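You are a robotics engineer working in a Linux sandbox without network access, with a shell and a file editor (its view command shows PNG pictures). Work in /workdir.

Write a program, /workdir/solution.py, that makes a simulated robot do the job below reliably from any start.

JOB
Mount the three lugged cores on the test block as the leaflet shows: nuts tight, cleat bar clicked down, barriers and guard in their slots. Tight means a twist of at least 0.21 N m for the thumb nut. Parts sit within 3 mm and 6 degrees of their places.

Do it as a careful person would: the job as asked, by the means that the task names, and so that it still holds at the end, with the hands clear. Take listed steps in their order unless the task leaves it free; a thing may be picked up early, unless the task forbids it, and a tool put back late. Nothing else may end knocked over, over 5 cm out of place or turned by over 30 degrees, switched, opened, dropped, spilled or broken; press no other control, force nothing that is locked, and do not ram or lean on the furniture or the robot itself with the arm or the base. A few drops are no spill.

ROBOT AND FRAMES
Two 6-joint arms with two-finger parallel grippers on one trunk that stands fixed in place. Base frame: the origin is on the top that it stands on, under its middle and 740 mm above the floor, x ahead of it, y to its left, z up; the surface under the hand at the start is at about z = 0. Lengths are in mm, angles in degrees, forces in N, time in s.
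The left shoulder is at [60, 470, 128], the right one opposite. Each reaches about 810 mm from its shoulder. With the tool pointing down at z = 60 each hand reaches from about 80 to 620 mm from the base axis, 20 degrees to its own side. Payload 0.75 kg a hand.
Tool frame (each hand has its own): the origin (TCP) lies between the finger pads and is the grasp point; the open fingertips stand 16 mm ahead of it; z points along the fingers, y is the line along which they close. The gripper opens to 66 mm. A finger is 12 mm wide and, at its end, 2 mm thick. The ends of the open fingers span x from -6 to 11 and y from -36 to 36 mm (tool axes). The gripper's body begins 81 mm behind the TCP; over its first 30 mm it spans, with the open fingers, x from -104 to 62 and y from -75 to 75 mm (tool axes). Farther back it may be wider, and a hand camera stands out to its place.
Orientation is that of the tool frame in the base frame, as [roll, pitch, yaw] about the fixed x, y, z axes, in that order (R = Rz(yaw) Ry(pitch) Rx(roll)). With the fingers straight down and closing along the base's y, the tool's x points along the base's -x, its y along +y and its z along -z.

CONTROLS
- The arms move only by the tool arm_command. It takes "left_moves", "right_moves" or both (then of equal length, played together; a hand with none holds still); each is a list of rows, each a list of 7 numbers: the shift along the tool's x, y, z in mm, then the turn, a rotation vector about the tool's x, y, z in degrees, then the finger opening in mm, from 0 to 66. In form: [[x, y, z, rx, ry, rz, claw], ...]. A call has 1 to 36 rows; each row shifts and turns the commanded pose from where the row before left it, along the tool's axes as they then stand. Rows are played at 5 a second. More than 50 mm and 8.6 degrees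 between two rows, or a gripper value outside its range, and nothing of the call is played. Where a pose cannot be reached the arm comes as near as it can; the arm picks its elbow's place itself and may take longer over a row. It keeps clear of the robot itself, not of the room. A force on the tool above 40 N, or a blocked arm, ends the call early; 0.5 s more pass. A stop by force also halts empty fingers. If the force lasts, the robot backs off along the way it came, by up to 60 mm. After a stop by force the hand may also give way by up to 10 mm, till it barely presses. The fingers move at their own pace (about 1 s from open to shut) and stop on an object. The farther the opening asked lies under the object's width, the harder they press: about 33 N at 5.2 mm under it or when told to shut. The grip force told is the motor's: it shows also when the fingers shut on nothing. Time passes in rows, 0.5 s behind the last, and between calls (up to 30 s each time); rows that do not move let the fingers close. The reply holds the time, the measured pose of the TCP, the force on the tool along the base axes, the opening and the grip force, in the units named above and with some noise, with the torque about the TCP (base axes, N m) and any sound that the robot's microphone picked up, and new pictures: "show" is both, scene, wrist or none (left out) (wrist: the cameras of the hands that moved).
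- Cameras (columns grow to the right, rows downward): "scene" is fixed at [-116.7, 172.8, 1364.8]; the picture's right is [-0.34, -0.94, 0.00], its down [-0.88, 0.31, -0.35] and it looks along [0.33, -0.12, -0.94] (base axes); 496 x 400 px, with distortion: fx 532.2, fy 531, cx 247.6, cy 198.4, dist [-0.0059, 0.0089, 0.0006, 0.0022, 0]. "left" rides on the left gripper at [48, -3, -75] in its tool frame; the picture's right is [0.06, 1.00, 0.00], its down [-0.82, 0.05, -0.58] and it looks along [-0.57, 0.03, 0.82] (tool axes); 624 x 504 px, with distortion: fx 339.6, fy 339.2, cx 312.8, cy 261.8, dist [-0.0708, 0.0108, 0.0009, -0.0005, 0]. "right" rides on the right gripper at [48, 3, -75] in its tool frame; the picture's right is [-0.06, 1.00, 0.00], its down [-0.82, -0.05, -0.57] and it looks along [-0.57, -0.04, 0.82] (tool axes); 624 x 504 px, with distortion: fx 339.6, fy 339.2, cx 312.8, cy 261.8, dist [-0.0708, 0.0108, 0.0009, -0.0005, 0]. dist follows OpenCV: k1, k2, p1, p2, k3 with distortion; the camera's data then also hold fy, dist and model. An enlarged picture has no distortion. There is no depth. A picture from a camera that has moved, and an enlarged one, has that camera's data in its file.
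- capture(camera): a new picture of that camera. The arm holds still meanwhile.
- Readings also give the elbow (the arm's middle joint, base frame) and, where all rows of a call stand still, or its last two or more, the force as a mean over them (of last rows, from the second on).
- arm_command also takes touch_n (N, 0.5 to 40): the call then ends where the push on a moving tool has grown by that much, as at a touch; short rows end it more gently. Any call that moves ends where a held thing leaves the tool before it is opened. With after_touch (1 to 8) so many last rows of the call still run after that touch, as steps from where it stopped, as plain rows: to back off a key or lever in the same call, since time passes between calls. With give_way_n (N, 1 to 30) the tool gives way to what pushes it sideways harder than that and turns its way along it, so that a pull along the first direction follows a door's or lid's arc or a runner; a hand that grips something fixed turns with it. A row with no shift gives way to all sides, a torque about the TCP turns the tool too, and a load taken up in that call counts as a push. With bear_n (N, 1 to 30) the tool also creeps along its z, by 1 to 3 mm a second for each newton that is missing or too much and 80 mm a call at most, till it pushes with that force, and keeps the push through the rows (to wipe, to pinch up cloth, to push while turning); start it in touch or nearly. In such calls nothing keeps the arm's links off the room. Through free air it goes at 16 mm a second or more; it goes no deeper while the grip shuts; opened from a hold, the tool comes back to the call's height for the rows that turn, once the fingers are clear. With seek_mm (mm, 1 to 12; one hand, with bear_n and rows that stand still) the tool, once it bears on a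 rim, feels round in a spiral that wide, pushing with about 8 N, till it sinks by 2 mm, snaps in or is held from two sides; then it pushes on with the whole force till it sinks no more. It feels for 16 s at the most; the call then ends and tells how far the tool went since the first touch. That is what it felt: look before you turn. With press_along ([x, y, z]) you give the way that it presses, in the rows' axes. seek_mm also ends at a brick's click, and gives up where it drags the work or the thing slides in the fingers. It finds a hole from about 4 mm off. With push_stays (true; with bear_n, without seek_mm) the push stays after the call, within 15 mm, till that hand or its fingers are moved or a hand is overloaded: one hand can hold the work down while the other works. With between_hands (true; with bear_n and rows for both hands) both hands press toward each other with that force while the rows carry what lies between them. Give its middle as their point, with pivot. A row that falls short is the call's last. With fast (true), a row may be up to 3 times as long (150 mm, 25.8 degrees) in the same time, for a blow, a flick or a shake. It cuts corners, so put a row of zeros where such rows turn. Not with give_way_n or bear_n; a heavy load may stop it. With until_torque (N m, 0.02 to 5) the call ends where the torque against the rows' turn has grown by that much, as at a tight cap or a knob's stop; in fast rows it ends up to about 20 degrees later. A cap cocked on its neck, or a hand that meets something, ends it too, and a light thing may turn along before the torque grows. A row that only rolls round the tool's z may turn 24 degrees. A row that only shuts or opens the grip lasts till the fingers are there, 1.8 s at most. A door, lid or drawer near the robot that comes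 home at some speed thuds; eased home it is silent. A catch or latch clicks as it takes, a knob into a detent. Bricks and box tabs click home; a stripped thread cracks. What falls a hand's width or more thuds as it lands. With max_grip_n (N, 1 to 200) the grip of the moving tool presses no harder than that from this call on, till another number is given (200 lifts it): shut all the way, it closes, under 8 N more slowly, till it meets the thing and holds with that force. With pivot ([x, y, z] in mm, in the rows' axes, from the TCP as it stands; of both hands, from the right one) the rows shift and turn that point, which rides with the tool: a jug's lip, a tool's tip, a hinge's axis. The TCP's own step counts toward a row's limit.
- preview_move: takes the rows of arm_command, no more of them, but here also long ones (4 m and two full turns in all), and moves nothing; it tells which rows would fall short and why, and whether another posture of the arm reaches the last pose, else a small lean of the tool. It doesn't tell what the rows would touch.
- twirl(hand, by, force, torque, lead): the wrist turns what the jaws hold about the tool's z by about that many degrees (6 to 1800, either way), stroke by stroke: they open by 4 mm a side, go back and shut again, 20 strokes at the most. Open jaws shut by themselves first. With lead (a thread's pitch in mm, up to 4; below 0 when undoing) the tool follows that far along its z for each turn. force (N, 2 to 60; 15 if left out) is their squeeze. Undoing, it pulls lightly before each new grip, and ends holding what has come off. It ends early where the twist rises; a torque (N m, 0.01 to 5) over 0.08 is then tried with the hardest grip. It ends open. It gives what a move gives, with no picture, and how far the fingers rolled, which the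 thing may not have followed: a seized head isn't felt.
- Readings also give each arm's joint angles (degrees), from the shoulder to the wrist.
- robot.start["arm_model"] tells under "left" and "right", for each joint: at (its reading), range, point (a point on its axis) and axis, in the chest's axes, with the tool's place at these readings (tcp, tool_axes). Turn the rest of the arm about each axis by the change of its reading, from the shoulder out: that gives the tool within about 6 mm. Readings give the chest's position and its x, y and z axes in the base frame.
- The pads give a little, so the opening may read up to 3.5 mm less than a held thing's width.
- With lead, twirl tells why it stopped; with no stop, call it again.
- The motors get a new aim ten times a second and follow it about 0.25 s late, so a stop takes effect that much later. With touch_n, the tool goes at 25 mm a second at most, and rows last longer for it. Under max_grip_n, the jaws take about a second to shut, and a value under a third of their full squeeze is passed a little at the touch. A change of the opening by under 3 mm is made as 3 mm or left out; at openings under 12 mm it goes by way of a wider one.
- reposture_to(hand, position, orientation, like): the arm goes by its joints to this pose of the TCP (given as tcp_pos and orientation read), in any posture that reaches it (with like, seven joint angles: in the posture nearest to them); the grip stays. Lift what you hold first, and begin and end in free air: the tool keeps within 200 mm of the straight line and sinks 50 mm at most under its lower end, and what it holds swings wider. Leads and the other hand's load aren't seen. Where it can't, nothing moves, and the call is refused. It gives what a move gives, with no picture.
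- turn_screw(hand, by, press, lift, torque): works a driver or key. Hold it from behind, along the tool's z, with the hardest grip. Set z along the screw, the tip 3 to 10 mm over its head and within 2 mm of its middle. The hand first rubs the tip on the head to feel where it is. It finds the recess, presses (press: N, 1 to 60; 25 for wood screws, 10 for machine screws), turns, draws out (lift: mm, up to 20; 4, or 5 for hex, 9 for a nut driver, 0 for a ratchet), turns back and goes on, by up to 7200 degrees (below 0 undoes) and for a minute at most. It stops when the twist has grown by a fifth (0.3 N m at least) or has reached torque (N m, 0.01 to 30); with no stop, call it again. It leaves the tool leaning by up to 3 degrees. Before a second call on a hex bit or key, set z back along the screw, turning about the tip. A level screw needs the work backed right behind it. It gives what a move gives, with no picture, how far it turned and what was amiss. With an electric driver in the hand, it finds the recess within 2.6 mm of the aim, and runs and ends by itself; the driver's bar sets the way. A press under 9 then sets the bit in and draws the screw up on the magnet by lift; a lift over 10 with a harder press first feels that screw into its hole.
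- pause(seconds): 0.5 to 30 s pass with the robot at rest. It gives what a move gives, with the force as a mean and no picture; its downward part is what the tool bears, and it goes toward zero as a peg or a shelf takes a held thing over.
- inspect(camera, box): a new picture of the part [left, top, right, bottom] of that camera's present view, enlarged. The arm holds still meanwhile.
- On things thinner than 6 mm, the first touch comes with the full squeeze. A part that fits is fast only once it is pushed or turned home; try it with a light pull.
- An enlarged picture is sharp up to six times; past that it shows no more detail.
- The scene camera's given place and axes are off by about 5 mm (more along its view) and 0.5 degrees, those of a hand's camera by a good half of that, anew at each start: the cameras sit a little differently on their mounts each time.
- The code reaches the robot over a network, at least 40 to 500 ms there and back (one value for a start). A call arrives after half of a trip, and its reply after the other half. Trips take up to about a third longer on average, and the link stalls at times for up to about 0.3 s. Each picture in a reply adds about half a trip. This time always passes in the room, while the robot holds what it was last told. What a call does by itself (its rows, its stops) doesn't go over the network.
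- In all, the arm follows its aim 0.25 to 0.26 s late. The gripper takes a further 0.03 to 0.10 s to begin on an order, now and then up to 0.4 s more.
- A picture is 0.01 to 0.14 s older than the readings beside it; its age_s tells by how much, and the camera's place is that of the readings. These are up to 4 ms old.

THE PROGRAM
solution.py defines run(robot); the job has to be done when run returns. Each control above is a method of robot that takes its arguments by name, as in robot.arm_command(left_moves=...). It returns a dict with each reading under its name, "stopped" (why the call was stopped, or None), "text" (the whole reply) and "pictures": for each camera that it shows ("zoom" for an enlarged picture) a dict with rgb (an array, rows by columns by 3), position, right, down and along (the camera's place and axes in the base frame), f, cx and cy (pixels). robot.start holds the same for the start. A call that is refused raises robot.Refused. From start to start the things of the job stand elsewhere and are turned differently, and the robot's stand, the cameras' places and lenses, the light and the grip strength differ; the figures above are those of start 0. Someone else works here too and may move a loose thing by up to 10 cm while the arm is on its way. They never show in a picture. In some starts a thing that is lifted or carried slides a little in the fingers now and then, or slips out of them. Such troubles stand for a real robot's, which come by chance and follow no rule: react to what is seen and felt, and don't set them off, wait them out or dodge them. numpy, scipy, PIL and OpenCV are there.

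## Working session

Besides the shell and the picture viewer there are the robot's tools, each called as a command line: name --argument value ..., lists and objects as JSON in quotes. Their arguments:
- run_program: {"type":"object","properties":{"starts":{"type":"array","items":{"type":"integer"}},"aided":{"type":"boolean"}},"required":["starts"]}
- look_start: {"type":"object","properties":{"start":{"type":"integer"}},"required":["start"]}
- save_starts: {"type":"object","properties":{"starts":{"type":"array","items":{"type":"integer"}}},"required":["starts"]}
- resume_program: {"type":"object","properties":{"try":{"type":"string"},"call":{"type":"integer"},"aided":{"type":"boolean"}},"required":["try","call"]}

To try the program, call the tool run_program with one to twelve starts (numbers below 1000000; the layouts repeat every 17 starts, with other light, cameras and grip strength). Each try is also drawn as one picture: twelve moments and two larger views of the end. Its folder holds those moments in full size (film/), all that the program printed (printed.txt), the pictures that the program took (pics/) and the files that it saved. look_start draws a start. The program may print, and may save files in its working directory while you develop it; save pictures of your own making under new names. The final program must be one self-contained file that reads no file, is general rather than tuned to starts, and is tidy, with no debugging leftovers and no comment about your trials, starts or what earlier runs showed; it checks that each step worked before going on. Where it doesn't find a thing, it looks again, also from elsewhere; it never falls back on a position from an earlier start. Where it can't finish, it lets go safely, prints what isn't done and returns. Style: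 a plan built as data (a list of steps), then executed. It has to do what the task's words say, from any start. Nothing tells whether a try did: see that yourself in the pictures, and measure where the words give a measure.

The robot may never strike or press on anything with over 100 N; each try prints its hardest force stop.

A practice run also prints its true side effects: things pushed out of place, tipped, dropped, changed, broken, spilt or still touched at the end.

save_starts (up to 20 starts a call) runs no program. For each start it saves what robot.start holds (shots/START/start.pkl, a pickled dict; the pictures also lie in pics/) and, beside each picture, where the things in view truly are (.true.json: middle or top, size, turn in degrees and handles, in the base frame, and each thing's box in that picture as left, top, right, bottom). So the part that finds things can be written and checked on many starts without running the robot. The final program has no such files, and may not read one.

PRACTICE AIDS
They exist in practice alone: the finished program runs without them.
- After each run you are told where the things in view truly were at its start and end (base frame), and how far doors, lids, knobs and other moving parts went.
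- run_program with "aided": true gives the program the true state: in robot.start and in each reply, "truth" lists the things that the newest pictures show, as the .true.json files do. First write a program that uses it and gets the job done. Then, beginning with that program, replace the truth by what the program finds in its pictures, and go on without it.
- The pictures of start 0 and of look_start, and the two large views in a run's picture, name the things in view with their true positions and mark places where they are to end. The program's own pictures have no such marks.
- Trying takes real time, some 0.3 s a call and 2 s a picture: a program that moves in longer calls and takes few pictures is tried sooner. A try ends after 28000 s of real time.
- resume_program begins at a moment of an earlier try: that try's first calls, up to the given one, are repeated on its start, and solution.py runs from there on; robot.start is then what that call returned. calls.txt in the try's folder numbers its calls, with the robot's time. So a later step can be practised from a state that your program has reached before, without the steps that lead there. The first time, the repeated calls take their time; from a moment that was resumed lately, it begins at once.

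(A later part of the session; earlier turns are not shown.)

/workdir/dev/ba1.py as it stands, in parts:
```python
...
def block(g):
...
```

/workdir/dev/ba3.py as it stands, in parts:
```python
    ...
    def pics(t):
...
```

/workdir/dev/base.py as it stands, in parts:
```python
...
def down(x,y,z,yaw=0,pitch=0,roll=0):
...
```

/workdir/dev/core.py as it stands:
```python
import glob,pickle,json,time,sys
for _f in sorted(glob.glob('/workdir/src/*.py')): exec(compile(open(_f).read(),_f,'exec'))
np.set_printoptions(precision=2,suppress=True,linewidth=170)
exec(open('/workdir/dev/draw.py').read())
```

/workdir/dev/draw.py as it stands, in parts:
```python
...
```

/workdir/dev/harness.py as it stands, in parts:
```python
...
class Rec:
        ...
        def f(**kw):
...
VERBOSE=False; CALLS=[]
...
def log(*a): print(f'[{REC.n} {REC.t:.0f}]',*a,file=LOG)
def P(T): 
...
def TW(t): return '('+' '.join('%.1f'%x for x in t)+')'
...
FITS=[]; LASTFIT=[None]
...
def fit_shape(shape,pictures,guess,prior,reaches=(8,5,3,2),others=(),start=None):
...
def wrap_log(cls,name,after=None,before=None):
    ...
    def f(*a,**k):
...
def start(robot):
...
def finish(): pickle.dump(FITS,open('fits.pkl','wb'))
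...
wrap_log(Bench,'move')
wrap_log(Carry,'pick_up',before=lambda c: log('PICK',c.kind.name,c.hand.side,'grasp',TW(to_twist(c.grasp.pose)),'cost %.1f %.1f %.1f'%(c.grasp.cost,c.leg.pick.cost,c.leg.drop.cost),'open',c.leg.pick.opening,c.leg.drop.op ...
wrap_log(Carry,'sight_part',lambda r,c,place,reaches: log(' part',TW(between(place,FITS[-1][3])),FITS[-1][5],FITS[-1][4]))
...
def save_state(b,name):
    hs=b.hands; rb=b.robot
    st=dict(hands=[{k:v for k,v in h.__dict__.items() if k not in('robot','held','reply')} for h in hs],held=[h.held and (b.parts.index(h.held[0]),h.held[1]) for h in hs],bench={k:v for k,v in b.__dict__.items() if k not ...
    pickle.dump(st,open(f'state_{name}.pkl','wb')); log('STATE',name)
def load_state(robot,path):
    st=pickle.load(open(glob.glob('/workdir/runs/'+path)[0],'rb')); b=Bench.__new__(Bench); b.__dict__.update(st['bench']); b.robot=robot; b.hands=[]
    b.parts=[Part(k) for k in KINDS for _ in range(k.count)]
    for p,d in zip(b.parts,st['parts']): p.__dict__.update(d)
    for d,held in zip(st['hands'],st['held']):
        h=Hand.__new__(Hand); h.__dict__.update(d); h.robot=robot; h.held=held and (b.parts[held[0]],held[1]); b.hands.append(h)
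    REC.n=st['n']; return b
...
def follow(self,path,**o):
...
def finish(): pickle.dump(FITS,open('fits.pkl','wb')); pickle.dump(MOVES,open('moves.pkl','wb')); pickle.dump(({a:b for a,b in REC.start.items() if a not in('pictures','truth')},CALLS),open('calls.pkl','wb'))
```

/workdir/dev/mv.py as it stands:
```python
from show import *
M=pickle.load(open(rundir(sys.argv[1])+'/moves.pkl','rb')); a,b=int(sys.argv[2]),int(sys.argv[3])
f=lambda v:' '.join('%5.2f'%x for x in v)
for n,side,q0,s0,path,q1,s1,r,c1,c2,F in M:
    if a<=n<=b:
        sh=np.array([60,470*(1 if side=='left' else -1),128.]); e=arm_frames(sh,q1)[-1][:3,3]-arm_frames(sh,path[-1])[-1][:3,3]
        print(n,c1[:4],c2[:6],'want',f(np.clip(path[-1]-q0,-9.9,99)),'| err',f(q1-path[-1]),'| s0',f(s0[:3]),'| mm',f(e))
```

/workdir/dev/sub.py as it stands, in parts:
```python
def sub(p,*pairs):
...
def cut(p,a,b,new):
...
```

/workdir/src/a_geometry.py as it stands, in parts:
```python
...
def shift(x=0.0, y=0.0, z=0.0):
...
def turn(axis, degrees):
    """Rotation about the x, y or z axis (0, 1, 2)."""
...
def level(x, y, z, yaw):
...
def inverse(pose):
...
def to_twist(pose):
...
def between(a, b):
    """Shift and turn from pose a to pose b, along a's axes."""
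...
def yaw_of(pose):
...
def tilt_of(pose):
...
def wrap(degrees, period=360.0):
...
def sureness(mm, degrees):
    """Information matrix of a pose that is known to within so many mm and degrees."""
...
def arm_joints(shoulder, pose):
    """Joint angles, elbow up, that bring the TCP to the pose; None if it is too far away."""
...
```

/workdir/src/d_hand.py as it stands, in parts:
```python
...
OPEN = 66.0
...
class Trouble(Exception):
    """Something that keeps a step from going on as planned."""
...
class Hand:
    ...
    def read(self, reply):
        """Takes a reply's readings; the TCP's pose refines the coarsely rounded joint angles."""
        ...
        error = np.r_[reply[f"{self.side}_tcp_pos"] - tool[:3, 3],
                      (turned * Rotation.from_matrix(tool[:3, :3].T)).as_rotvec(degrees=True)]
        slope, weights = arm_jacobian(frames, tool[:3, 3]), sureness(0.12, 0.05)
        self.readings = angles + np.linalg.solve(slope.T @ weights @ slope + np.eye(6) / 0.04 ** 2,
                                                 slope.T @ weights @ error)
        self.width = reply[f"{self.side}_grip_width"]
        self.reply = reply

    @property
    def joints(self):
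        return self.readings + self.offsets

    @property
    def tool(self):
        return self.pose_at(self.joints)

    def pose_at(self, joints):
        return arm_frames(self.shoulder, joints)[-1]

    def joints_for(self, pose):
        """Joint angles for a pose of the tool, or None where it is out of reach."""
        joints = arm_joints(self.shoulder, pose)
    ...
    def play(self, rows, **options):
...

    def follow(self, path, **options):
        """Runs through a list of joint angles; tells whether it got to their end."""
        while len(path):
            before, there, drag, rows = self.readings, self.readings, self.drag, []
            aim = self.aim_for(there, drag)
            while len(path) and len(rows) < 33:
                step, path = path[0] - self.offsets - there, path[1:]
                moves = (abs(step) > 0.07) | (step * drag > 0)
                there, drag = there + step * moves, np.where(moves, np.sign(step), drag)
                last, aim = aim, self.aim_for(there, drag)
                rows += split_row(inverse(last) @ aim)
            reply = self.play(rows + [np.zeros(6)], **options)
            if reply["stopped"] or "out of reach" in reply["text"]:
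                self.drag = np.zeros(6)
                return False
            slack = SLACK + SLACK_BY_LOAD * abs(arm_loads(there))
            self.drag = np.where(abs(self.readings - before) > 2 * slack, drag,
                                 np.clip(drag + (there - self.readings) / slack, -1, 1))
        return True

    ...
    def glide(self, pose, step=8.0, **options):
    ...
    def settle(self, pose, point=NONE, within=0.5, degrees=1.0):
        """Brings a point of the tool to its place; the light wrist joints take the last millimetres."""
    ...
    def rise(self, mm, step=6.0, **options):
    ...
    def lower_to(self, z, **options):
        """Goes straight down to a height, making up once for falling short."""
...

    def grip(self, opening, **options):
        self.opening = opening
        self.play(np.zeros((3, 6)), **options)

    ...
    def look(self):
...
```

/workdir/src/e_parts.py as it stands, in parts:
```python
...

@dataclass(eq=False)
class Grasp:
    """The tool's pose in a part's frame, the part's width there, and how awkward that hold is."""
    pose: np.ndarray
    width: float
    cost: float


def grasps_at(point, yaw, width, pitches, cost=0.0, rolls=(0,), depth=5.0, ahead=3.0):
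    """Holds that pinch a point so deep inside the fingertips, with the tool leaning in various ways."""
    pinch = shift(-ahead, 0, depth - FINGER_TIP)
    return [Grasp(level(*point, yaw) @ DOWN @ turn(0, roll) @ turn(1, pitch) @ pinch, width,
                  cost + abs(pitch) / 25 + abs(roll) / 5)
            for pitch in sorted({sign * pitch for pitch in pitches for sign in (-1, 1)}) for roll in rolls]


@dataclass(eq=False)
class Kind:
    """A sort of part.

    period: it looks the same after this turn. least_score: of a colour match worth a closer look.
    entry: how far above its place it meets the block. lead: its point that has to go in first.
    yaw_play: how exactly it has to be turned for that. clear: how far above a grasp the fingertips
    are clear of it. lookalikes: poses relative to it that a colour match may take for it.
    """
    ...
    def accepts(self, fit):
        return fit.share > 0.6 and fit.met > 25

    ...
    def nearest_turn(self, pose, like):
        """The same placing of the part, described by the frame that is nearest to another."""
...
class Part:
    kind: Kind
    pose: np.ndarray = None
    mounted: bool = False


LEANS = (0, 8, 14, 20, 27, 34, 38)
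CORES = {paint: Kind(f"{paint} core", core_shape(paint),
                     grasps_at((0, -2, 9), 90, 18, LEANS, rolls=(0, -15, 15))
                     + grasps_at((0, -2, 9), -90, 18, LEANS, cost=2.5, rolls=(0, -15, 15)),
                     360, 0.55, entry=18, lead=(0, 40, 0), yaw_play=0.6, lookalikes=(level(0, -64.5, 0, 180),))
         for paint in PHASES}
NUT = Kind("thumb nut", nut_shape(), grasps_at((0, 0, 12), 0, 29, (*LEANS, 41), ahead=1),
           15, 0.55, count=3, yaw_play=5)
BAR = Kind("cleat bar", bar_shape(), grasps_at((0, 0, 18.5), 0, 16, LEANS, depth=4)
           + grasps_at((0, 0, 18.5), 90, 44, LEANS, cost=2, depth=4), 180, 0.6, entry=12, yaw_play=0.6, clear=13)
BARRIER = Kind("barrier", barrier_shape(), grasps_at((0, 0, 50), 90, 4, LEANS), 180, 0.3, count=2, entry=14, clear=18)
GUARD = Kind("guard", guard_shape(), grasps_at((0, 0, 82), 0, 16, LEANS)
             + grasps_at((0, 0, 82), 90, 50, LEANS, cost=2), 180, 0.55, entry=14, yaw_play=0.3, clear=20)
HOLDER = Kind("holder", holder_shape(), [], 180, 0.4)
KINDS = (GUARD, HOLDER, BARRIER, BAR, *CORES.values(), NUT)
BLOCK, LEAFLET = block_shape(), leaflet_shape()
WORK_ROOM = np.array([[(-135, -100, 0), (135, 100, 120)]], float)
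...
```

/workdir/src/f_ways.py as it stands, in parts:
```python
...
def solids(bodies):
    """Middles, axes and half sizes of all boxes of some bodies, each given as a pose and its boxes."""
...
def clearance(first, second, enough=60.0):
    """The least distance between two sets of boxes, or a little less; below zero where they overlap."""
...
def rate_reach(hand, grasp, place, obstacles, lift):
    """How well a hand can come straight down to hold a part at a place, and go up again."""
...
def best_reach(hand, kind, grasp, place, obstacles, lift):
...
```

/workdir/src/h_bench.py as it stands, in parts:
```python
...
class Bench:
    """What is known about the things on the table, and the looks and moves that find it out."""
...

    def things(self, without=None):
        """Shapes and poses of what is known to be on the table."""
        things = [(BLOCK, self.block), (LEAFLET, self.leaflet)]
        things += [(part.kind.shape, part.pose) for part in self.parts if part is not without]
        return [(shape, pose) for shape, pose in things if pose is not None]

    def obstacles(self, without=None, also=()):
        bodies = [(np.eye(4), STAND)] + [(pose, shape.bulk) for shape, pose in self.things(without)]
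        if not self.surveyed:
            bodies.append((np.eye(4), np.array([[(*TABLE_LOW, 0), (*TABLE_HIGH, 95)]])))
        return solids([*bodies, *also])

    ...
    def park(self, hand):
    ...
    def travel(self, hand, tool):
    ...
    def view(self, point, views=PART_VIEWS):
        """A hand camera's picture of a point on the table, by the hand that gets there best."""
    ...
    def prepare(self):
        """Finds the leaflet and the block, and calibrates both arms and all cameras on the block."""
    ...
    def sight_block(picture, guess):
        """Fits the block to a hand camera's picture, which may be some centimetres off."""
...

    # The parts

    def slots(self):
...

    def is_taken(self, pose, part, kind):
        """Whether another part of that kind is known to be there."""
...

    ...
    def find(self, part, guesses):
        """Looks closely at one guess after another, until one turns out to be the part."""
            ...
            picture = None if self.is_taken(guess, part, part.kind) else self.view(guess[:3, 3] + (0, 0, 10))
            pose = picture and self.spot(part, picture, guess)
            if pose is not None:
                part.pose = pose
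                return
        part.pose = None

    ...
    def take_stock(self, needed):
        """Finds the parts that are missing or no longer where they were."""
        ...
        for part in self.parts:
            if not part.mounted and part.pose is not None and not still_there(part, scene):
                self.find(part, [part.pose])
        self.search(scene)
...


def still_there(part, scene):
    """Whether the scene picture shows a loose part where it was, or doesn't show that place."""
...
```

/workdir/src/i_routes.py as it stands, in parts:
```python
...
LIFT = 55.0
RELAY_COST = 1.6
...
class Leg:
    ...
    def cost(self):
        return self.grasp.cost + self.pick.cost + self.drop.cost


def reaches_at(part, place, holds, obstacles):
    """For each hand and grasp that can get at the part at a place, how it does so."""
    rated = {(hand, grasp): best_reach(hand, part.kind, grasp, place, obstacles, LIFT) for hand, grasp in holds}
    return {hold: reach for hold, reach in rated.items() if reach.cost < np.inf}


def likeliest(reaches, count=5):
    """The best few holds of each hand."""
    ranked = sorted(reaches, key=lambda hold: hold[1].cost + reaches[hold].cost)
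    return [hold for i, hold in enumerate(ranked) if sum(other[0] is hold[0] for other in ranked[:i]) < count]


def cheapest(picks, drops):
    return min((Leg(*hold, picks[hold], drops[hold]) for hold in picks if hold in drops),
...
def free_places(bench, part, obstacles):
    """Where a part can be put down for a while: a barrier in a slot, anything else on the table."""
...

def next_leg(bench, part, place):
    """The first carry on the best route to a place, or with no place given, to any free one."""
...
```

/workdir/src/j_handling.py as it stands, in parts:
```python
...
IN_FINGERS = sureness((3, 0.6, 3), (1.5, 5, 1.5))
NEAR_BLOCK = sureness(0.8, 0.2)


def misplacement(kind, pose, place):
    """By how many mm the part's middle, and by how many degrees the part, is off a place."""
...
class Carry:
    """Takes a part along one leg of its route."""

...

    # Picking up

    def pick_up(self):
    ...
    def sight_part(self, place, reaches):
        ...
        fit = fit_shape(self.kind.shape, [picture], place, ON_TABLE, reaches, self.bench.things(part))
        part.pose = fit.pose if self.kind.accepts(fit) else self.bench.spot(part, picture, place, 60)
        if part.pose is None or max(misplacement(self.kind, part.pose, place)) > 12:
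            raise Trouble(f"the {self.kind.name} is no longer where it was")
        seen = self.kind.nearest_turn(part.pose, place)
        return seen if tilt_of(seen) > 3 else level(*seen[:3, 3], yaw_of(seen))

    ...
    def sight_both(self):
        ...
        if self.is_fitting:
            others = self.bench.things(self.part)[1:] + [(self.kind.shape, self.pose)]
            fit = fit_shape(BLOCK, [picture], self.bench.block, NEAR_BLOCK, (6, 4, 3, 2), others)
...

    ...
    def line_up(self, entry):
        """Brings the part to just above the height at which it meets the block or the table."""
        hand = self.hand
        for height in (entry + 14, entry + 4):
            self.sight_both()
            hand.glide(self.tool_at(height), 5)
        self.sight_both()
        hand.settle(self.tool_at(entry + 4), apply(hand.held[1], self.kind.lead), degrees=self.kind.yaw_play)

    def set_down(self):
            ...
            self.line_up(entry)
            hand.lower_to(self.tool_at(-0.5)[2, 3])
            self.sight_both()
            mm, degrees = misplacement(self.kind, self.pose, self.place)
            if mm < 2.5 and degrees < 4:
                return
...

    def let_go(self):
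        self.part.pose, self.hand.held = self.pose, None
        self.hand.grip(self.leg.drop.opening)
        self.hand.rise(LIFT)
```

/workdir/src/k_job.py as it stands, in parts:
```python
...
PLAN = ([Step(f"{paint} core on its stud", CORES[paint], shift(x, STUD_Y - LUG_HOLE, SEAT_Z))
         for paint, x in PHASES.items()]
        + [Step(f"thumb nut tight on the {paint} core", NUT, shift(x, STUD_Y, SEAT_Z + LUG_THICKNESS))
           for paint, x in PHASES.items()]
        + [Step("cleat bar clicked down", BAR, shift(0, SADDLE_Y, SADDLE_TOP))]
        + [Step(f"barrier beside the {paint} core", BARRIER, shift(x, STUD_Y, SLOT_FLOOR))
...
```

```bash
cd /workdir; tail -5 runs/019_start8/log.txt | cut -c1-200; grep "settled\|lowered" runs/019_start1/log.txt | cut -c1-70; tail -16 runs/019_start1/log.txt | cut -c1-200; cd dev; python3 mv.py 019_1 170 190
```

```text
[56 168] STATE a
[56 168] PICK red core left grasp (0.0 -8.6 18.3 -116.4 -116.4 -20.5) cost 3.3 0.4 0.9 open 40 40 (208.8 411.4 -0.9 | 132.9 t0.5) -> (309.8 75.9 32.0 | -90.2 t0.0) 
[59 178] spot red core (208.8 411.4 -0.9 | 132.9 t0.5) -> (328.5 495.5 -0.8 | -50.6 t0.2) [(0, 116), (51, 120), (48, 73), (7, 113), (4, 111)]
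[59 178] TROUBLE in sight_part : the red core is no longer where it was
[59 178] END the red core is no longer where it was
[92 254]  settled (-0.2 -0.5 -0.7) (-0.2 -0.1 0.1)
[93 256]  lowered 0.3 True F [1.6, 0.0, 5.1]
[111 282]  settled (-0.6 0.1 -0.4) (0.1 0.2 -0.1)
[112 285]  lowered 0.8 True F [0.7, -1.6, 6.7]
[120 298]  settled (0.3 0.1 -0.1) (0.1 0.1 -0.0)
[121 300]  lowered -0.3 True F [0.9, -1.2, 3.4]
[132 318]  settled (0.1 0.1 -1.4) (-0.1 -0.3 0.0)
[134 322]  lowered 0.3 True F [1.2, -1.6, 5.1]
[142 337]  settled (0.5 0.0 -0.3) (-0.1 -0.1 -0.0)
[143 339]  lowered -0.1 True F [1.8, 0.6, 3.3]
[158 363]  settled (0.3 0.2 1.4) (0.3 0.4 -0.2)
[159 366]  lowered 0.5 True F [3.5, -8.6, 5.7]
[172 393]  settled (0.3 -0.4 -0.6) (-0.1 -0.2 -0.0)
[173 395]  lowered 0.4 True F [1.0, -0.1, 4.3]
[187 423]  settled (0.3 -0.1 -0.1) (-0.1 -0.1 -0.3)
[184 419]  hold (-0.5 0.0 -1.2 0.5 -1.3 -0.3) px 0.1 45 62 w 25.9
[184 419]    block (0.2 -0.2 0.1 -0.1 -0.0 0.0) 198 225 part off (0.1 -0.5 4.5 0.2 -0.1 -0.2)
[187 423]  settled (0.3 -0.1 -0.1) (-0.1 -0.1 -0.3)
[187 423] STATE c
[188 425]   arm_command right  3   F [0.2, 2.2, 2.5] T [-0.04, 0.03, -0.07] w 26.1
[188 425] z (0.2 -0.1 -1.2 -0.2 -0.3 0.3)
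[189 426]   arm_command right  2   F [0.4, 1.6, 3.6] T [0.05, -0.04, -0.07] w 26.1
[189 426] z (0.4 -0.1 -3.2 -0.1 -0.3 0.3)
[190 427]   arm_command right  2   F [1.4, 3.0, 8.3] T [-0.12, 0.12, -0.05] w 25.9
[190 427] z (0.3 -0.2 -3.2 -0.1 -0.3 0.3)
[191 429]   arm_command right  3   F [1.3, 4.5, 9.6] T [-0.23, 0.11, -0.06] w 25.9
[191 429] z (0.3 -0.2 -3.2 -0.1 -0.3 0.3)
[192 430]   arm_command right  3   F [2.2, 5.9, 12.0] T [-0.29, 0.2, -0.11] w 25.9
[192 430] z (0.3 -0.2 -3.1 -0.2 -0.3 0.3)
[193 430]  hold (-0.5 0.0 -1.2 0.5 -1.3 -0.3) px 0.4 46 61 w 25.9
[193 430]    block (0.1 0.1 0.0 -0.1 -0.0 -0.0) 205 222 part off (0.5 -0.1 -3.1 -0.2 -0.3 0.4)
170 sett f want  0.00  0.00  0.00 -0.53 -0.14  0.42 | err -0.01 -0.00  0.02 -0.44  0.36  0.11 | s0  0.82  0.96  0.51 | mm  0.54 -1.81 -0.08
171 sett f want  0.00  0.00  0.00  0.45 -0.40 -0.12 | err  0.03  0.03 -0.01  0.32 -0.28 -0.10 | s0  0.84  0.96  0.46 | mm -0.52  1.33 -0.14
172 sett f want  0.00  0.00  0.00 -0.37  0.28  0.16 | err -0.01 -0.02  0.06 -0.12 -0.03  0.04 | s0  0.75  0.90  0.48 | mm  0.27 -0.38 -0.13
173 glid rise want  0.00  1.93  1.05 -0.01 -2.98  0.02 | err  0.02 -0.32  0.35  0.03 -0.13 -0.02 | s0  0.79  0.94  0.36 | mm -0.76 -1.19  0.43
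175 glid rise want  0.00 -0.52 -0.25  0.01  0.77 -0.01 | err  0.00  0.10 -0.56 -0.08  0.38 -0.01 | s0  0.73  1.00  1.00 | mm  1.17  2.01  1.67
176 glid rise want  0.00 -5.71 -4.17  0.06  9.88 -0.11 | err  0.09 -0.18 -0.12 -0.08 -0.49 -0.19 | s0  0.99 -1.00  0.16 | mm  0.82  2.47  1.58
179 move f want -5.07 31.56 -9.90 -0.03 25.49 -9.90 | err  0.19 -0.20  0.20  0.04 -0.18 -0.14 | s0  0.68 -1.00 -1.00 | mm -1.63  0.77  0.73
181 glid line_u want  1.27  2.96  3.54 -3.43 -4.75  2.21 | err  0.02 -0.22  0.50 -0.08 -0.47 -0.10 | s0  0.38  1.00 -1.00 | mm -0.12 -0.39 -0.60
183 glid line_u want -1.29 -0.09  1.27  2.93 -1.70 -1.57 | err -0.07  0.28 -0.59  0.19  0.51 -0.01 | s0  1.00  1.00  1.00 | mm  0.35  0.52  0.47
185 sett f want  0.00  0.00  0.00  0.02  0.14 -0.18 | err -0.01 -0.13  0.47 -0.01 -0.33  0.17 | s0 -1.00 -1.00  1.00 | mm -0.34 -0.86 -1.25
186 sett f want  0.00  0.00  0.00  0.04 -0.24 -0.18 | err -0.01 -0.05  0.03 -0.04  0.31  0.18 | s0 -0.96 -0.83  0.01 | mm -0.40 -1.14  0.31
187 sett f want  0.00  0.00  0.00  0.06 -0.34 -0.19 | err -0.00 -0.03 -0.03 -0.07  0.04 -0.25 | s0 -0.93 -0.77 -0.05 | mm  0.24 -0.14  0.37
188 glid rise want  0.00  0.20  0.42 -0.00 -0.62  0.01 | err  0.00 -0.19  0.56  0.12 -0.70 -0.08 | s0 -0.91 -0.74  0.00 | mm -0.40  0.25 -1.17
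189 glid rise want -0.00  0.11  0.21 -0.00 -0.31  0.00 | err  0.01  0.09 -0.16  0.01  0.15 -0.00 | s0 -0.93  1.00  1.00 | mm -0.05  0.17 -0.02
190 glid rise want  0.00  0.11  0.20 -0.00 -0.31  0.00 | err -0.01 -0.10 -0.21 -0.00  0.31 -0.01 | s0 -1.00  0.88  1.00 | mm  0.08 -0.01  2.00
```

```bash
cd /workdir
cat > solution.py <<'E'
exec(open('/workdir/dev/harness.py').read())
def run(robot):
    global VERBOSE
    robot=start(robot)
    try:
        b=load_state(robot,'019_start1/state_c.pkl'); h=b.hands[1]; part,hold=h.held; g=inverse(hold)
        stud=b.block@PLAN[5].place@turn(2,180)
        h.lower_to(42.5+(h.tool[2,3]-(h.tool@hold)[2,3]))
        z=6.5; A=45
        def path(a,b_,z0,z1): return [arm_joints(h.shoulder,stud@level(0,0,zz,t)@g) for t,zz in zip(np.linspace(a,b_,8)[1:],np.linspace(z0,z1,8)[1:])]
        for i in range(40):
            q=h.joints; h.opening=0
            if i: h.grip(0)
            w=h.width
            ok=h.follow(path(A,-A,z,z-.31),until_torque=0.15); z-=.31; r=h.reply
            log(i,ok,'turned %.1f'%(h.joints[5]-q[5]),'w',w,h.width,TW(between(stud,h.tool@hold)),'F',r['right_ft_force'],'T',r['right_torque'])
            h.grip(38)
            if i%4==0 or not ok:
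                p=h.look(); f=fit_shape(NUT.shape,[p],stud@shift(z=z),sureness((.3,.3,3),1),(12,8,5,3,2)); log('   nut',TW(between(stud,f.pose)),f.met,f.seen,'z',z)
            if not ok: break
            h.follow(path(-A,A,z,z))
            if i%4==3: save_state(b,f's{i}')
    except Trouble as e: log('END',e)
    finally: finish()
E
```

```text
(no output)
```

resume_program --try "019_start1" --call 187

```text
start 1: the program ran to its end; ended at 743 s after 106 calls; force stops 0; side effects: none; picture: runs/020_start1/film.png
truly, at the start (base frame, mm): lugged core middle [102.0, 179.0, 9.0], turned -82.0 degrees; lugged core middle [292.0, 276.0, 9.0], turned -86.0 degrees; lugged core middle [121.0, 293.0, 9.0], turned -63.0 degrees; phase barrier middle [278.0, -183.0, 42.0], turned -88.0 degrees; phase barrier middle [279.0, -243.0, 42.0], turned -88.0 degrees; terminal guard middle [423.0, 463.0, 47.0], turned 59.0 degrees; thumb nut middle [467.0, 117.0, 9.0], turned -100.0 degrees; thumb nut middle [427.0, -89.0, 9.0], turned 95.0 degrees; thumb nut middle [201.0, -169.0, 9.0], turned 95.0 degrees; cleat bar middle [461.0, -264.0, 12.0], turned 173.0 degrees; slotted plywood holder middle [278.0, -213.0, 13.0], turned -88.0 degrees; leaflet middle [620.0, 109.0, 133.0], turned -89.0 degrees
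truly, at the end (base frame, mm): lugged core middle [257.0, 51.0, 41.0], turned -90.0 degrees; lugged core middle [256.0, -26.0, 41.0], turned -90.0 degrees; lugged core middle [257.0, 124.0, 41.0], turned -90.0 degrees; phase barrier middle [278.0, -183.0, 42.0], turned -88.0 degrees; phase barrier middle [279.0, -243.0, 42.0], turned -88.0 degrees; terminal guard middle [423.0, 463.0, 47.0], turned 59.0 degrees; thumb nut middle [467.0, 117.0, 9.0], turned -100.0 degrees; thumb nut middle [427.0, -89.0, 9.0], turned 95.0 degrees; thumb nut middle [320.0, -25.0, 45.0], turned -121.0 degrees; cleat bar middle [461.0, -264.0, 12.0], turned 173.0 degrees; slotted plywood holder middle [278.0, -213.0, 13.0], turned -88.0 degrees; leaflet middle [620.0, 109.0, 133.0], turned -89.0 degrees
```

```bash
cd /workdir; grep -v STATE runs/020_start1/log.txt | cut -c1-330 | awk 'NR<8||NR>24'; cd dev; python3 show.py 020_1 $(grep "   nut" ../runs/020_start1/log.txt | sed 's/\[\([0-9]*\) .*/\1/' | sed -n '1p;$p') s=2 crop=210,130,420,330
```

```text
[188 425]  lowered 0.3 True F [0.4, 3.8, 7.1]
[189 430] 0 True turned 89.1 w 25.9 25.9 (-0.1 -0.1 6.7 -0.0 0.1 -44.8) F [7.9, 14.4, -1.0] T [-0.17, 0.09, 0.14]
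[191 432]    nut (-0.1 0.0 7.1 -0.1 -0.2 0.0) 68 90 z 6.19
[194 444] 1 True turned 88.3 w 25.9 25.9 (1.1 -0.9 5.1 0.2 -0.1 -45.0) F [9.0, 15.2, 0.3] T [-0.24, -0.04, 0.15]
[198 457] 2 True turned 88.5 w 25.9 25.9 (0.4 -0.4 6.5 -0.1 -0.3 -44.8) F [3.1, 4.8, 0.9] T [-0.06, -0.29, 0.19]
[202 470] 3 True turned 88.5 w 25.9 25.9 (0.5 -0.6 4.8 0.1 -0.3 -45.0) F [3.5, 5.4, -0.7] T [0.07, -0.08, 0.12]
[206 484] 4 True turned 88.7 w 25.9 25.9 (0.2 -0.0 4.9 0.0 -0.0 -45.3) F [3.4, 7.7, -0.3] T [0.0, 0.1, 0.16]
[266 667] 18 True turned 89.0 w 26.1 26.1 (0.3 -0.1 0.1 0.1 0.3 -45.1) F [8.5, 14.6, -4.0] T [-0.11, -0.03, 0.18]
[270 680] 19 True turned 88.6 w 26.1 26.1 (0.4 -0.3 0.1 0.0 -0.2 -45.0) F [8.7, 15.6, -0.3] T [-0.24, 0.04, 0.17]
[274 693] 20 True turned 88.5 w 26.1 26.1 (0.1 -0.1 0.2 0.1 0.2 -45.2) F [4.7, 9.7, 0.1] T [-0.13, -0.17, 0.14]
[276 694]    nut (-0.2 0.0 1.0 -0.2 -0.4 0.0) 62 90 z -0.009999999999997455
[279 706] 21 True turned 88.5 w 26.1 26.1 (-0.3 0.6 -0.3 0.2 0.2 -44.9) F [6.5, 13.4, -0.1] T [-0.16, -0.07, 0.19]
[283 720] 22 True turned 88.6 w 25.9 25.9 (-0.7 0.9 -0.6 0.4 0.5 -45.0) F [6.8, 10.1, 0.4] T [-0.21, -0.08, 0.15]
[287 732] 23 True turned 88.3 w 26.1 25.9 (0.6 -0.6 -1.4 0.2 0.3 -44.6) F [9.2, 17.6, -2.2] T [-0.13, 0.01, 0.21]
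[291 741]   arm_command right {'until_torque': 0.15} 15 STOP stopped in row 3 (right hand): the torque grew by the amount asked; the commanded pose is now the measured one stopped in row 3 (right hand): the torque grew by the amount asked; the commanded pose is now the measured one F [6.0, 10.4, 5.1] T [-0.22, 0.24, -0.35] w 26.
[291 741] 24 False turned 8.3 w 25.9 26.1 (0.3 0.3 -1.2 0.0 -0.1 36.1) F [6.0, 10.4, 5.1] T [-0.22, 0.24, -0.35]
[293 742]    nut (-0.1 0.1 -0.3 0.4 -0.3 0.0) 72 90 z -1.2499999999999976
```

View /workdir/v/a.png

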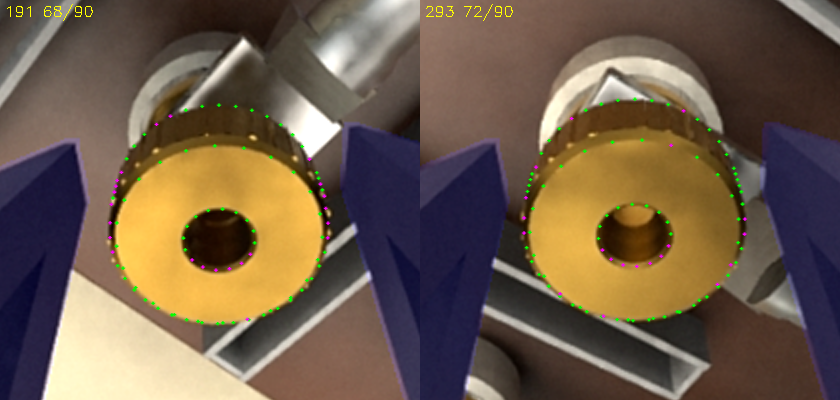

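```bash
cd /workdir; grep "STATE s\(19\|23\)" runs/020_start1/log.txt; tail -1 runs/020_start1/calls.txt; cat > solution.py <<'E'
exec(open('/workdir/dev/harness.py').read())
def run(robot):
    robot=start(robot)
    try:
        b=load_state(robot,'020_start1/state_s23.pkl'); h=b.hands[1]
        h.grip(0); q0=h.joints[5]; out=[]
        for d in [1]*14+[2]*8+[4]*6+[-1]*8+[-2]*10:
            r=h.play([[0,0,0,0,0,d]]+[np.zeros(6)]*2)
            out.append('%.1f:%.2f'%(h.joints[5]-q0,r['right_torque'][2]))
        log(*out); log(r['text'])
    except Trouble as e: log('END',e)
    finally: finish()
E
```

```text
[272 685] STATE s19
[289 738] STATE s23
293 742.8 s capture
```

resume_program --try "020_start1" --call 289

```text
start 1: the program ran to its end; ended at 805 s after 47 calls; force stops 0; side effects: lug nut2 is still touched; picture: runs/021_start1/film.png
truly, at the start (base frame, mm): lugged core middle [102.0, 179.0, 9.0], turned -82.0 degrees; lugged core middle [292.0, 276.0, 9.0], turned -86.0 degrees; lugged core middle [121.0, 293.0, 9.0], turned -63.0 degrees; phase barrier middle [278.0, -183.0, 42.0], turned -88.0 degrees; phase barrier middle [279.0, -243.0, 42.0], turned -88.0 degrees; terminal guard middle [423.0, 463.0, 47.0], turned 59.0 degrees; thumb nut middle [467.0, 117.0, 9.0], turned -100.0 degrees; thumb nut middle [427.0, -89.0, 9.0], turned 95.0 degrees; thumb nut middle [201.0, -169.0, 9.0], turned 95.0 degrees; cleat bar middle [461.0, -264.0, 12.0], turned 173.0 degrees; slotted plywood holder middle [278.0, -213.0, 13.0], turned -88.0 degrees; leaflet middle [620.0, 109.0, 133.0], turned -89.0 degrees
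truly, at the end (base frame, mm): lugged core middle [257.0, 51.0, 41.0], turned -90.0 degrees; lugged core middle [256.0, -26.0, 41.0], turned -90.0 degrees; lugged core middle [257.0, 124.0, 41.0], turned -90.0 degrees; phase barrier middle [278.0, -183.0, 42.0], turned -88.0 degrees; phase barrier middle [279.0, -243.0, 42.0], turned -88.0 degrees; terminal guard middle [423.0, 463.0, 47.0], turned 59.0 degrees; thumb nut middle [467.0, 117.0, 9.0], turned -100.0 degrees; thumb nut middle [320.0, -25.0, 45.0], turned -132.0 degrees; cleat bar middle [461.0, -264.0, 12.0], turned 173.0 degrees; slotted plywood holder middle [278.0, -213.0, 13.0], turned -88.0 degrees; leaflet middle [620.0, 109.0, 133.0], turned -89.0 degrees
```

```bash
cd /workdir; cut -c1-900 runs/021_start1/log.txt | head -8
```

```text
[336 805] 0.4:0.19 1.3:0.19 2.2:0.22 3.1:0.24 4.0:0.17 5.2:0.22 6.1:0.25 6.7:0.27 8.0:0.22 8.8:0.32 9.8:0.30 11.1:0.30 11.9:0.31 12.6:0.39 15.0:0.39 16.4:0.48 18.3:0.49 20.6:0.53 22.1:0.57 24.1:0.58 26.1:0.58 28.5:0.53 32.5:0.54 36.7:0.43 40.5:0.49 45.0:0.41 49.3:0.08 53.0:0.28 52.9:-0.24 52.4:-0.46 51.1:-0.19 50.0:-0.23 49.1:-0.30 48.1:-0.36 46.8:-0.16 45.7:-0.06 43.7:-0.13 41.8:-0.16 39.8:-0.19 37.9:-0.22 36.2:-0.22 33.9:-0.29 32.4:-0.46 30.3:-0.28 28.2:-0.31 26.3:-0.37
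[336 805] time_s: 805.3
left_tcp_pos: [270.1, 496.1, 269.8]
left_orientation: [177.7, -0.3, 178.4]
left_ft_force: [-0.4, 0.2, -0.1]
left_mean force: [0.23, 0.11, 0.15]
left_torque: [0.02, 0.02, -0.02]
left_grip_width: 40.0
```

```bash
cd /workdir
python3 - <<'E'
exec(open('/workdir/dev/sub.py').read())
cut('src/e_parts.py','@dataclass(eq=False)\nclass Kind','    @property\n    def middle','''@dataclass(eq=False)
class Kind:
    """A sort of part.

    period: it looks the same after this turn. least_score, least_share: of a colour match that is
    worth a closer look, and of its edges that this has to meet. entry: how far above its place it
    meets the block. lead: its point that has to go in first. yaw_play: how exactly it has to be
    turned for that. clear: how far above a grasp the fingertips are clear of it. lookalikes: poses
    relative to it that a colour match may take for it.
    """
    name: str
    shape: Shape
    grasps: list
    period: float
    least_score: float
    least_share: float
    count: int = 1
    entry: float = 0.0
    lead: tuple = (0, 0, 0)
    yaw_play: float = 1.0
    clear: float = 16.0
    lookalikes: tuple = ()

''')
sub('src/e_parts.py','fit.share > 0.6 and','fit.share > self.least_share and','360, 0.55, entry=18, lead=(0, 40, 0), yaw_play=0.6, lookalikes','360, 0.55, 0.75, entry=18, lead=(0, 40, 0), yaw_play=0.6,\n                     lookalikes',
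'15, 0.55, count=3,','15, 0.55, 0.6, count=3, entry=3,','180, 0.6, entry=12, yaw_play=0.6, clear=13)','\n           180, 0.6, 0.68, entry=12, yaw_play=0.6, clear=13)','LEANS), 180, 0.3, count=2,','LEANS),\n               180, 0.3, 0.55, count=2,',
'180, 0.55, entry=14, yaw_play=0.3','\n             180, 0.55, 0.75, entry=14, yaw_play=0.3','180, 0.4)','180, 0.4, 0.55)',
'    mounted: bool = False\n','    mounted: bool = False\n    failed_holds: list = field(default_factory=list)\n')
sub('src/d_hand.py','''self.drag, []
''','''self.drag, [np.zeros(6)] * regrip
''','def follow(self, path, **options):\n        """Runs through a list of joint angles; tells whether it got to their end."""','def follow(self, path, regrip=False, **options):\n        """Runs through a list of joint angles, the fingers moving first if asked; tells if it got there."""')
sub('src/h_bench.py','''    def things(self, without=None):''','''    def things(self, *without):''','if part is not without]','if part not in without]','def obstacles(self, without=None, also=()):','def obstacles(self, *without, also=()):','self.things(without)]','self.things(*without)]',
'''            pose = picture and self.spot(part, picture, guess)
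''','''            pose = picture and self.spot(part, picture, guess)
            if pose is not None and gap(pose, guess)[0] > 30:
                picture = self.view(pose[:3, 3] + (0, 0, 10))
                pose = picture and self.spot(part, picture, pose)
''')
cut('src/i_routes.py','def reaches_at','def likeliest','''def reaches_at(part, place, holds, obstacles):
    """For each hand and grasp that can get at the part at a place, how it does so."""
    rated = {(hand, grasp): best_reach(hand, part.kind, grasp, place, obstacles, LIFT) for hand, grasp in holds}
    for hold, reach in rated.items():
        reach.cost += (hold[1].cost + part.failed_holds.count(hold)) / 2
    return {hold: reach for hold, reach in rated.items() if reach.cost < np.inf}


def least_cost(reaches):
    return min((reach.cost for reach in reaches.values()), default=np.inf)


''')
sub('src/i_routes.py','return self.grasp.cost + self.pick.cost','return self.pick.cost','key=lambda hold: hold[1].cost + reaches[hold].cost)','key=lambda hold: reaches[hold].cost)')
cut('src/i_routes.py','def next_leg',None,'''def next_leg(bench, part, place, keep_clear=()):
    """The first carry on the best route to a place, or with no place given, to any free one."""
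    obstacles, holds = bench.obstacles(part), list(itertools.product(bench.hands, part.kind.grasps))
    picks = reaches_at(part, part.pose, holds, obstacles)
    drops = {} if place is None else reaches_at(part, place, holds, obstacles)
    best = cheapest(picks, drops)
    least = best.cost if best else np.inf
    firsts, seconds = likeliest(picks), likeliest(drops)
    if place is None or least > least_cost(picks) + least_cost(drops) + RELAY_COST + 0.5:
        for spot in free_places(bench, part, bench.obstacles(part, also=[(bench.block, WORK_ROOM), *keep_clear])):
            rest = RELAY_COST + gap(spot, part.pose)[0] / 2000
            if place is not None:
                second = cheapest(reaches_at(part, spot, seconds, obstacles), drops)
                rest += second.cost if second else np.inf
            first = cheapest(picks, reaches_at(part, spot, firsts, obstacles)) if rest < least else None
            if first and first.cost + rest < least:
                best, least, first.last = first, first.cost + rest, place is None
    if best is None:
        raise Trouble(f"neither hand can bring the {part.kind.name} there")
    return best


def in_the_way_of(bench, part):
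    """A loose part that lies too close for the fingers to get at this one well, if there is any."""
    holds = list(itertools.product(bench.hands, part.kind.grasps))
    near = [other for other in bench.movable() if other is not part and gap(other.pose, part.pose)[0] < 230]
    costs = {other: least_cost(reaches_at(part, part.pose, holds, bench.obstacles(part, other)))
             + (other is not None) * (RELAY_COST - 0.8) for other in (None, *near)}
    return min(costs, key=costs.get)


''')
sub('src/h_bench.py','    def is_taken(','''    def movable(self):
        """The loose parts that may be put elsewhere on the table."""
        return [part for part in self.parts
                if part.pose is not None and not part.mounted and part.kind not in (HOLDER, BARRIER)]

    def is_taken(''')
sub('src/j_handling.py','''        part.pose = fit.pose if self.kind.accepts(fit) else self.bench.spot(part, picture, place, 60)
        if part.pose is None or max(misplacement(self.kind, part.pose, place)) > 12:
            raise Trouble(f"the {self.kind.name} is no longer where it was")
''','''        if not self.kind.accepts(fit) or max(misplacement(self.kind, fit.pose, place)) > 9:
            part.doubtful = True
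            raise Trouble(f"the {self.kind.name} is no longer where it was")
        part.pose = fit.pose
''','    # Picking up\n','''    def run(self):
        try:
            self.pick_up()
            self.set_down()
        except Trouble:
            self.part.failed_holds.append((self.hand, self.grasp))
            raise
        finally:
            self.let_go()

    # Picking up
''','''        self.part.pose, self.hand.held = self.pose, None
        self.hand.grip(self.leg.drop.opening)
        self.hand.rise(LIFT)
''','''        hand = self.hand
        if hand.held:
            self.part.pose, hand.held = self.pose, None
        if hand.opening == 0:
            hand.grip(min(self.leg.pick.opening, self.leg.drop.opening))
        hand.rise(LIFT)
''','''            hand.lower_to(self.tool_at(-0.5)[2, 3])
''','''            hand.lower_to(self.tool_at(-0.5)[2, 3])
            if self.kind is BAR and self.is_fitting:
                hand.press(22)
''')
sub('src/e_parts.py','    mounted: bool = False\n','    mounted: bool = False\n    doubtful: bool = False\n')
sub('src/h_bench.py','''part.pose is not None and not still_there(part, scene):
                self.find(part, [part.pose])''','''part.pose is not None and (part.doubtful or not still_there(part, scene)):
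                self.find(part, [part.pose])
            part.doubtful = False''')
sub('src/d_hand.py','    def grip(self','''    def press(self, newtons):
        """Bears straight down."""
        self.drag = np.zeros(6)
        return self.play(np.zeros((15, 6)), bear_n=newtons, press_along=[*map(float, -self.tool[2, :3])])

    def grip(self''','''    def pose_at(self''','''    @property
    def twist(self):
        """The torque, in N m, that the last joint works against as it rolls forward."""
        return -np.dot(self.reply[f"{self.side}_torque"], self.tool[:3, 2])

    def pose_at(self''')
E
cat > src/j_tighten.py <<'E'
# ----------------------------------------------------------------------------------- tightening

THREAD_LEAD, THREAD_LENGTH = 1.25, 7.0
TIGHT, LEAST_TIGHT = 0.33, 0.25


class Tightening:
    """Runs a nut down its stud in strokes about the stud's axis, the fingers staying clear of the lug."""

    def __init__(self, bench, nut, seat):
        self.bench, self.nut, self.seat = bench, nut, seat
        self.height = float(np.clip((inverse(seat) @ nut.pose)[2, 3], 0, THREAD_LENGTH))
        self.frictions = []
        obstacles = bench.obstacles(nut, *(part for part in bench.parts if part.mounted))
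        options = itertools.product(bench.hands, NUT.grasps, (0, 180), (42, 30, 20))
        cost, self.hand, self.grasp, self.middle, self.sweep = min(
            ((self.rate(*option, obstacles), *option) for option in options), key=lambda rated: rated[0])
        if cost == np.inf:
            raise Trouble("neither hand can turn the nut")

    def rate(self, hand, grasp, middle, sweep, obstacles):
        reaches = [rate_reach(hand, grasp, self.seat @ turn(2, middle + angle), obstacles, LIFT)
                   for angle in (-sweep, 0, sweep)]
        cost = max(reach.cost for reach in reaches)
        if cost == np.inf or np.ptp([hand.joints_for(reach.tool)[5] for reach in reaches]) > 180:
            return np.inf
        return cost + 2 * grasp.cost + 20 / sweep

    def tool_at(self, angle, above=0.0):
        return self.seat @ level(0, 0, self.height + above, self.middle + angle) @ self.grasp.pose

    def swing(self, start, end, opening, **options):
        """Sets the fingers, then swings the hand about the stud."""
        hand, count = self.hand, int(abs(end - start) / 8) + 2
        path = [arm_joints(hand.shoulder, self.tool_at(angle)) for angle in np.linspace(start, end, count)[1:]]
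        regrip, hand.opening = hand.opening != opening, opening
        return hand.follow(path, regrip, **options)

    def swing_back(self, start):
        if not self.swing(start, self.sweep, self.grasp.width + 9):
            raise Trouble("the hand was stopped beside the nut")
        self.frictions.append(-self.hand.twist)

    def run(self):
        hand = self.hand
        self.approach()
        try:
            for _ in range(int(1.5 * 180 * THREAD_LENGTH / THREAD_LEAD / self.sweep)):
                free = self.swing(self.sweep, -self.sweep, 0, until_torque=0.14)
                if abs(hand.width - self.grasp.width + 2) > 4:
                    raise Trouble("the nut isn't between the fingers")
                angle = wrap(yaw_of(inverse(self.tool_at(0) @ inverse(self.grasp.pose))
                                    @ hand.tool @ inverse(self.grasp.pose)))
                self.height = max(self.height - THREAD_LEAD * (self.sweep - angle) / 360, 0)
                self.swing_back(angle)
                if not free and self.draw_tight():
                    return
            raise Trouble("the nut doesn't get tight")
        finally:
            hand.grip(self.grasp.width + 12)
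            hand.rise(LIFT)
            self.nut.pose = self.seat @ shift(z=self.height)

    def approach(self):
        hand, on_block = self.hand, inverse(self.bench.block) @ self.seat
        hand.opening = OPEN
        self.bench.travel(hand, self.tool_at(self.sweep, LIFT))
        hand.glide(self.tool_at(self.sweep, 26))
        self.seat = self.bench.block_in(hand.look()) @ on_block
        hand.opening = self.grasp.width + 12
        hand.glide(self.tool_at(self.sweep, NUT.clear), 5)
        hand.settle(self.tool_at(self.sweep, NUT.clear), inverse(self.grasp.pose)[:3, 3], degrees=3)
        if not hand.lower_to(self.tool_at(self.sweep)[2, 3]):
            raise Trouble("the fingers met something on the way to the nut")

    def draw_tight(self):
        """Turns on in small steps and feels the twist, less the joint's own friction."""
        twists = [0.0]
        for angle in np.arange(self.sweep, -self.sweep, -2.5):
            self.swing(angle, angle - 2.5, 0)
            twists.append(self.hand.twist - np.median(self.frictions))
            if np.mean(twists[-2:]) > TIGHT:
                return True
        if sorted(twists)[-3] > LEAST_TIGHT:
            return True
        self.swing_back(angle - 2.5)
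        return False


E
cat > src/k_job.py <<'E'
# ------------------------------------------------------------------------------------------ job

@dataclass
class Step:
    """One of the leaflet's steps: a kind of part, its place on the block, and where it is let go."""
    name: str
    kind: Kind
    place: np.ndarray
    above: float = 0.0


PLAN = [*(Step(f"{paint} core on its stud", CORES[paint], shift(x, STUD_Y - LUG_HOLE, SEAT_Z))
          for paint, x in PHASES.items()),
        *(Step(f"thumb nut tight on the {paint} core", NUT, shift(x, STUD_Y, SEAT_Z + LUG_THICKNESS), THREAD_LENGTH)
          for paint, x in PHASES.items()),
        Step("cleat bar clicked down", BAR, shift(0, SADDLE_Y, SADDLE_TOP)),
        Step("barrier between red and yellow", BARRIER, shift(-INNER_SLOT, STUD_Y, SLOT_FLOOR)),
        Step("barrier between yellow and blue", BARRIER, shift(INNER_SLOT, STUD_Y, SLOT_FLOOR)),
        Step("guard in its slots", GUARD, shift(0, STUD_Y, SLOT_FLOOR))]
ATTEMPTS = 8


def bring(bench, part, place, keep_clear=()):
    """Carries a part to a place, if need be by way of another; returns the hand that did so last."""
    for _ in range(3):
        leg = next_leg(bench, part, place, keep_clear)
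        Carry(bench, part, leg).run()
        if leg.last:
            return leg.hand
    raise Trouble(f"the {part.kind.name} doesn't get to its place")


def make_room(bench, part):
    """Puts aside what stands over the block, or in the way of the fingers at the part."""
    room = solids([(bench.block, WORK_ROOM)])
    for other in bench.movable():
        if other is not part and clearance(solids([(other.pose, other.kind.shape.bulk)]), room) < -8:
            bring(bench, other, None)
    other = in_the_way_of(bench, part)
    if other:
        bring(bench, other, None, [(part.pose, part.kind.shape.bulk + [[-75], [75]])])


def mount(bench, step):
    """Takes a step from wherever things stand to its end, and checks the result."""
    bench.take_stock(step.kind)
    place = bench.block @ step.place
    parts = [part for part in bench.parts if part.kind is step.kind and part.pose is not None and not part.mounted]
    if not parts:
        raise Trouble(f"the {step.kind.name} wasn't found")
    part = min(parts, key=lambda part: gap(part.pose, place)[0])
    if not is_near(part, place, step.above):
        make_room(bench, part)
        hand = bring(bench, part, place @ shift(z=step.above))
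        if step.above:
            check(bench, hand, part, step.place @ shift(z=step.above))
    else:
        hand = None
    if step.kind is NUT:
        tightening = Tightening(bench, part, place)
        tightening.run()
        hand = tightening.hand
    check(bench, hand, part, step.place)
    part.mounted = True


def is_near(part, place, above):
    off = inverse(place) @ part.pose
    return part.kind is NUT and np.hypot(*off[:2, 3]) < 2.5 and -2 < off[2, 3] < above + 2 and tilt_of(off) < 5


def check(bench, hand, part, on_block):
    """Looks at a part that the hand has just left, and measures how it sits on the block."""
    hand.grip(OPEN)
    picture = hand.look()
    block = bench.block_in(picture)
    fit = fit_shape(part.kind.shape, [picture], block @ inverse(bench.block) @ part.pose, sureness(1.2, 2),
                    (8, 5, 3, 2), bench.things(part))
    part.pose = bench.block @ inverse(block) @ fit.pose
    mm, degrees = misplacement(part.kind, fit.pose, block @ on_block)
    if fit.share < 0.45 or mm > 2.6 or degrees > 5:
        part.doubtful = True
        raise Trouble(f"the {part.kind.name} doesn't sit in its place")


def carry_out(bench, step):
    for attempt in range(1, ATTEMPTS + 1):
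        try:
            return mount(bench, step)
        except Trouble:
            if attempt == ATTEMPTS:
                raise


def run(robot):
    bench, left = Bench(robot), list(PLAN)
    try:
        bench.prepare()
        while left:
            carry_out(bench, left[0])
            left.pop(0)
    except (Trouble, robot.Refused) as trouble:
        print(f"Stopped: {trouble}. Not done: {'; '.join(step.name for step in left)}.")
    for hand in bench.hands:
        bench.park(hand)
E
python3 - <<'E'
exec(open('/workdir/dev/sub.py').read())
sub('src/h_bench.py','    # The parts\n','''    def block_in(self, picture, *others):
        """The block's pose as a hand camera sees it from there, which cancels the arm's own errors."""
        fit = fit_shape(BLOCK, [picture], self.block, sureness(0.8, 0.2), (6, 4, 3, 2), [*self.things()[1:], *others])
        return fit.pose if fit.share > 0.45 and fit.met > 30 else self.block

    # The parts
''')
cut('src/j_handling.py','            others = self.bench.things(self.part)[1:]','\n    @property\n    def pose','            self.place = self.bench.block_in(picture, (self.kind.shape, self.pose)) @ self.on_block\n')
sub('src/j_handling.py','NEAR_BLOCK = sureness(0.8, 0.2)\n','')
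sub('dev/harness.py',"'cost %.1f %.1f %.1f'%(c.grasp.cost,","'cost %.1f %.1f'%(","d in zip(b.parts,st['parts']): p.__dict__.update(d)","d in zip(b.parts,st['parts']): p.__dict__.update(d); p.failed_holds=[]","if k!='kind'}","if k not in('kind','failed_holds')}")
E
cat >> dev/harness.py <<'E'
def wrap_fn(name,after=None,before=None):
    old=globals()[name]
    def f(*a,**k):
        if before: before(*a,**k)
        try: r=old(*a,**k)
        except Trouble as e:
            if not getattr(e,'logged',0): log('TROUBLE in',name,':',e); e.logged=1
            raise
        if after: after(r,*a,**k)
        return r
    globals()[name]=f
wrap_fn('mount',before=lambda b,step: log('STEP',step.name))
wrap_fn('carry_out',before=lambda b,step: save_state(b,str([s is step for s in PLAN].index(True))))
wrap_fn('check',lambda r,b,h,part,ob: log(' CHECK',part.kind.name,TW(between(b.block@ob,part.kind.nearest_turn(part.pose,b.block@ob))),FITS[-1][5],FITS[-1][4]))
wrap_log(Tightening,'run',before=lambda t: log('TIGHTEN',t.hand.side,TW(to_twist(t.grasp.pose)),t.middle,t.sweep,'h %.1f'%t.height))
TWISTS=[]
wrap_log(Tightening,'swing',lambda r,t,a,b,o,**k: TWISTS.append('%.2f'%t.hand.twist) if o==0 else None)
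wrap_log(Tightening,'draw_tight',lambda r,t: (log(' tight',r,'h %.1f fr %.2f'%(t.height,np.median(t.frictions)),*TWISTS),TWISTS.clear()),before=lambda t: TWISTS.append('|'))
wrap_log(Hand,'press',lambda r,h,n: log(' pressed',P(h.tool),h.reply[h.side+'_ft_force']))
_run=run
def run(robot,state=None):
    global PLAN
    robot=start(robot)
    try:
        if state:
            b=load_state(robot,state)
            for step in PLAN[int(state.split('_')[-1][:-4]):]: carry_out(b,step)
        else: _run(robot)
    except Trouble as e: log('END',e)
    except Exception: log(traceback.format_exc()); raise
    finally: log('FINISHED'); finish()
E
echo "exec(open('/workdir/dev/harness.py').read())" > solution.py; cd dev; python3 -c "import core"
```

```text
(no output)
```

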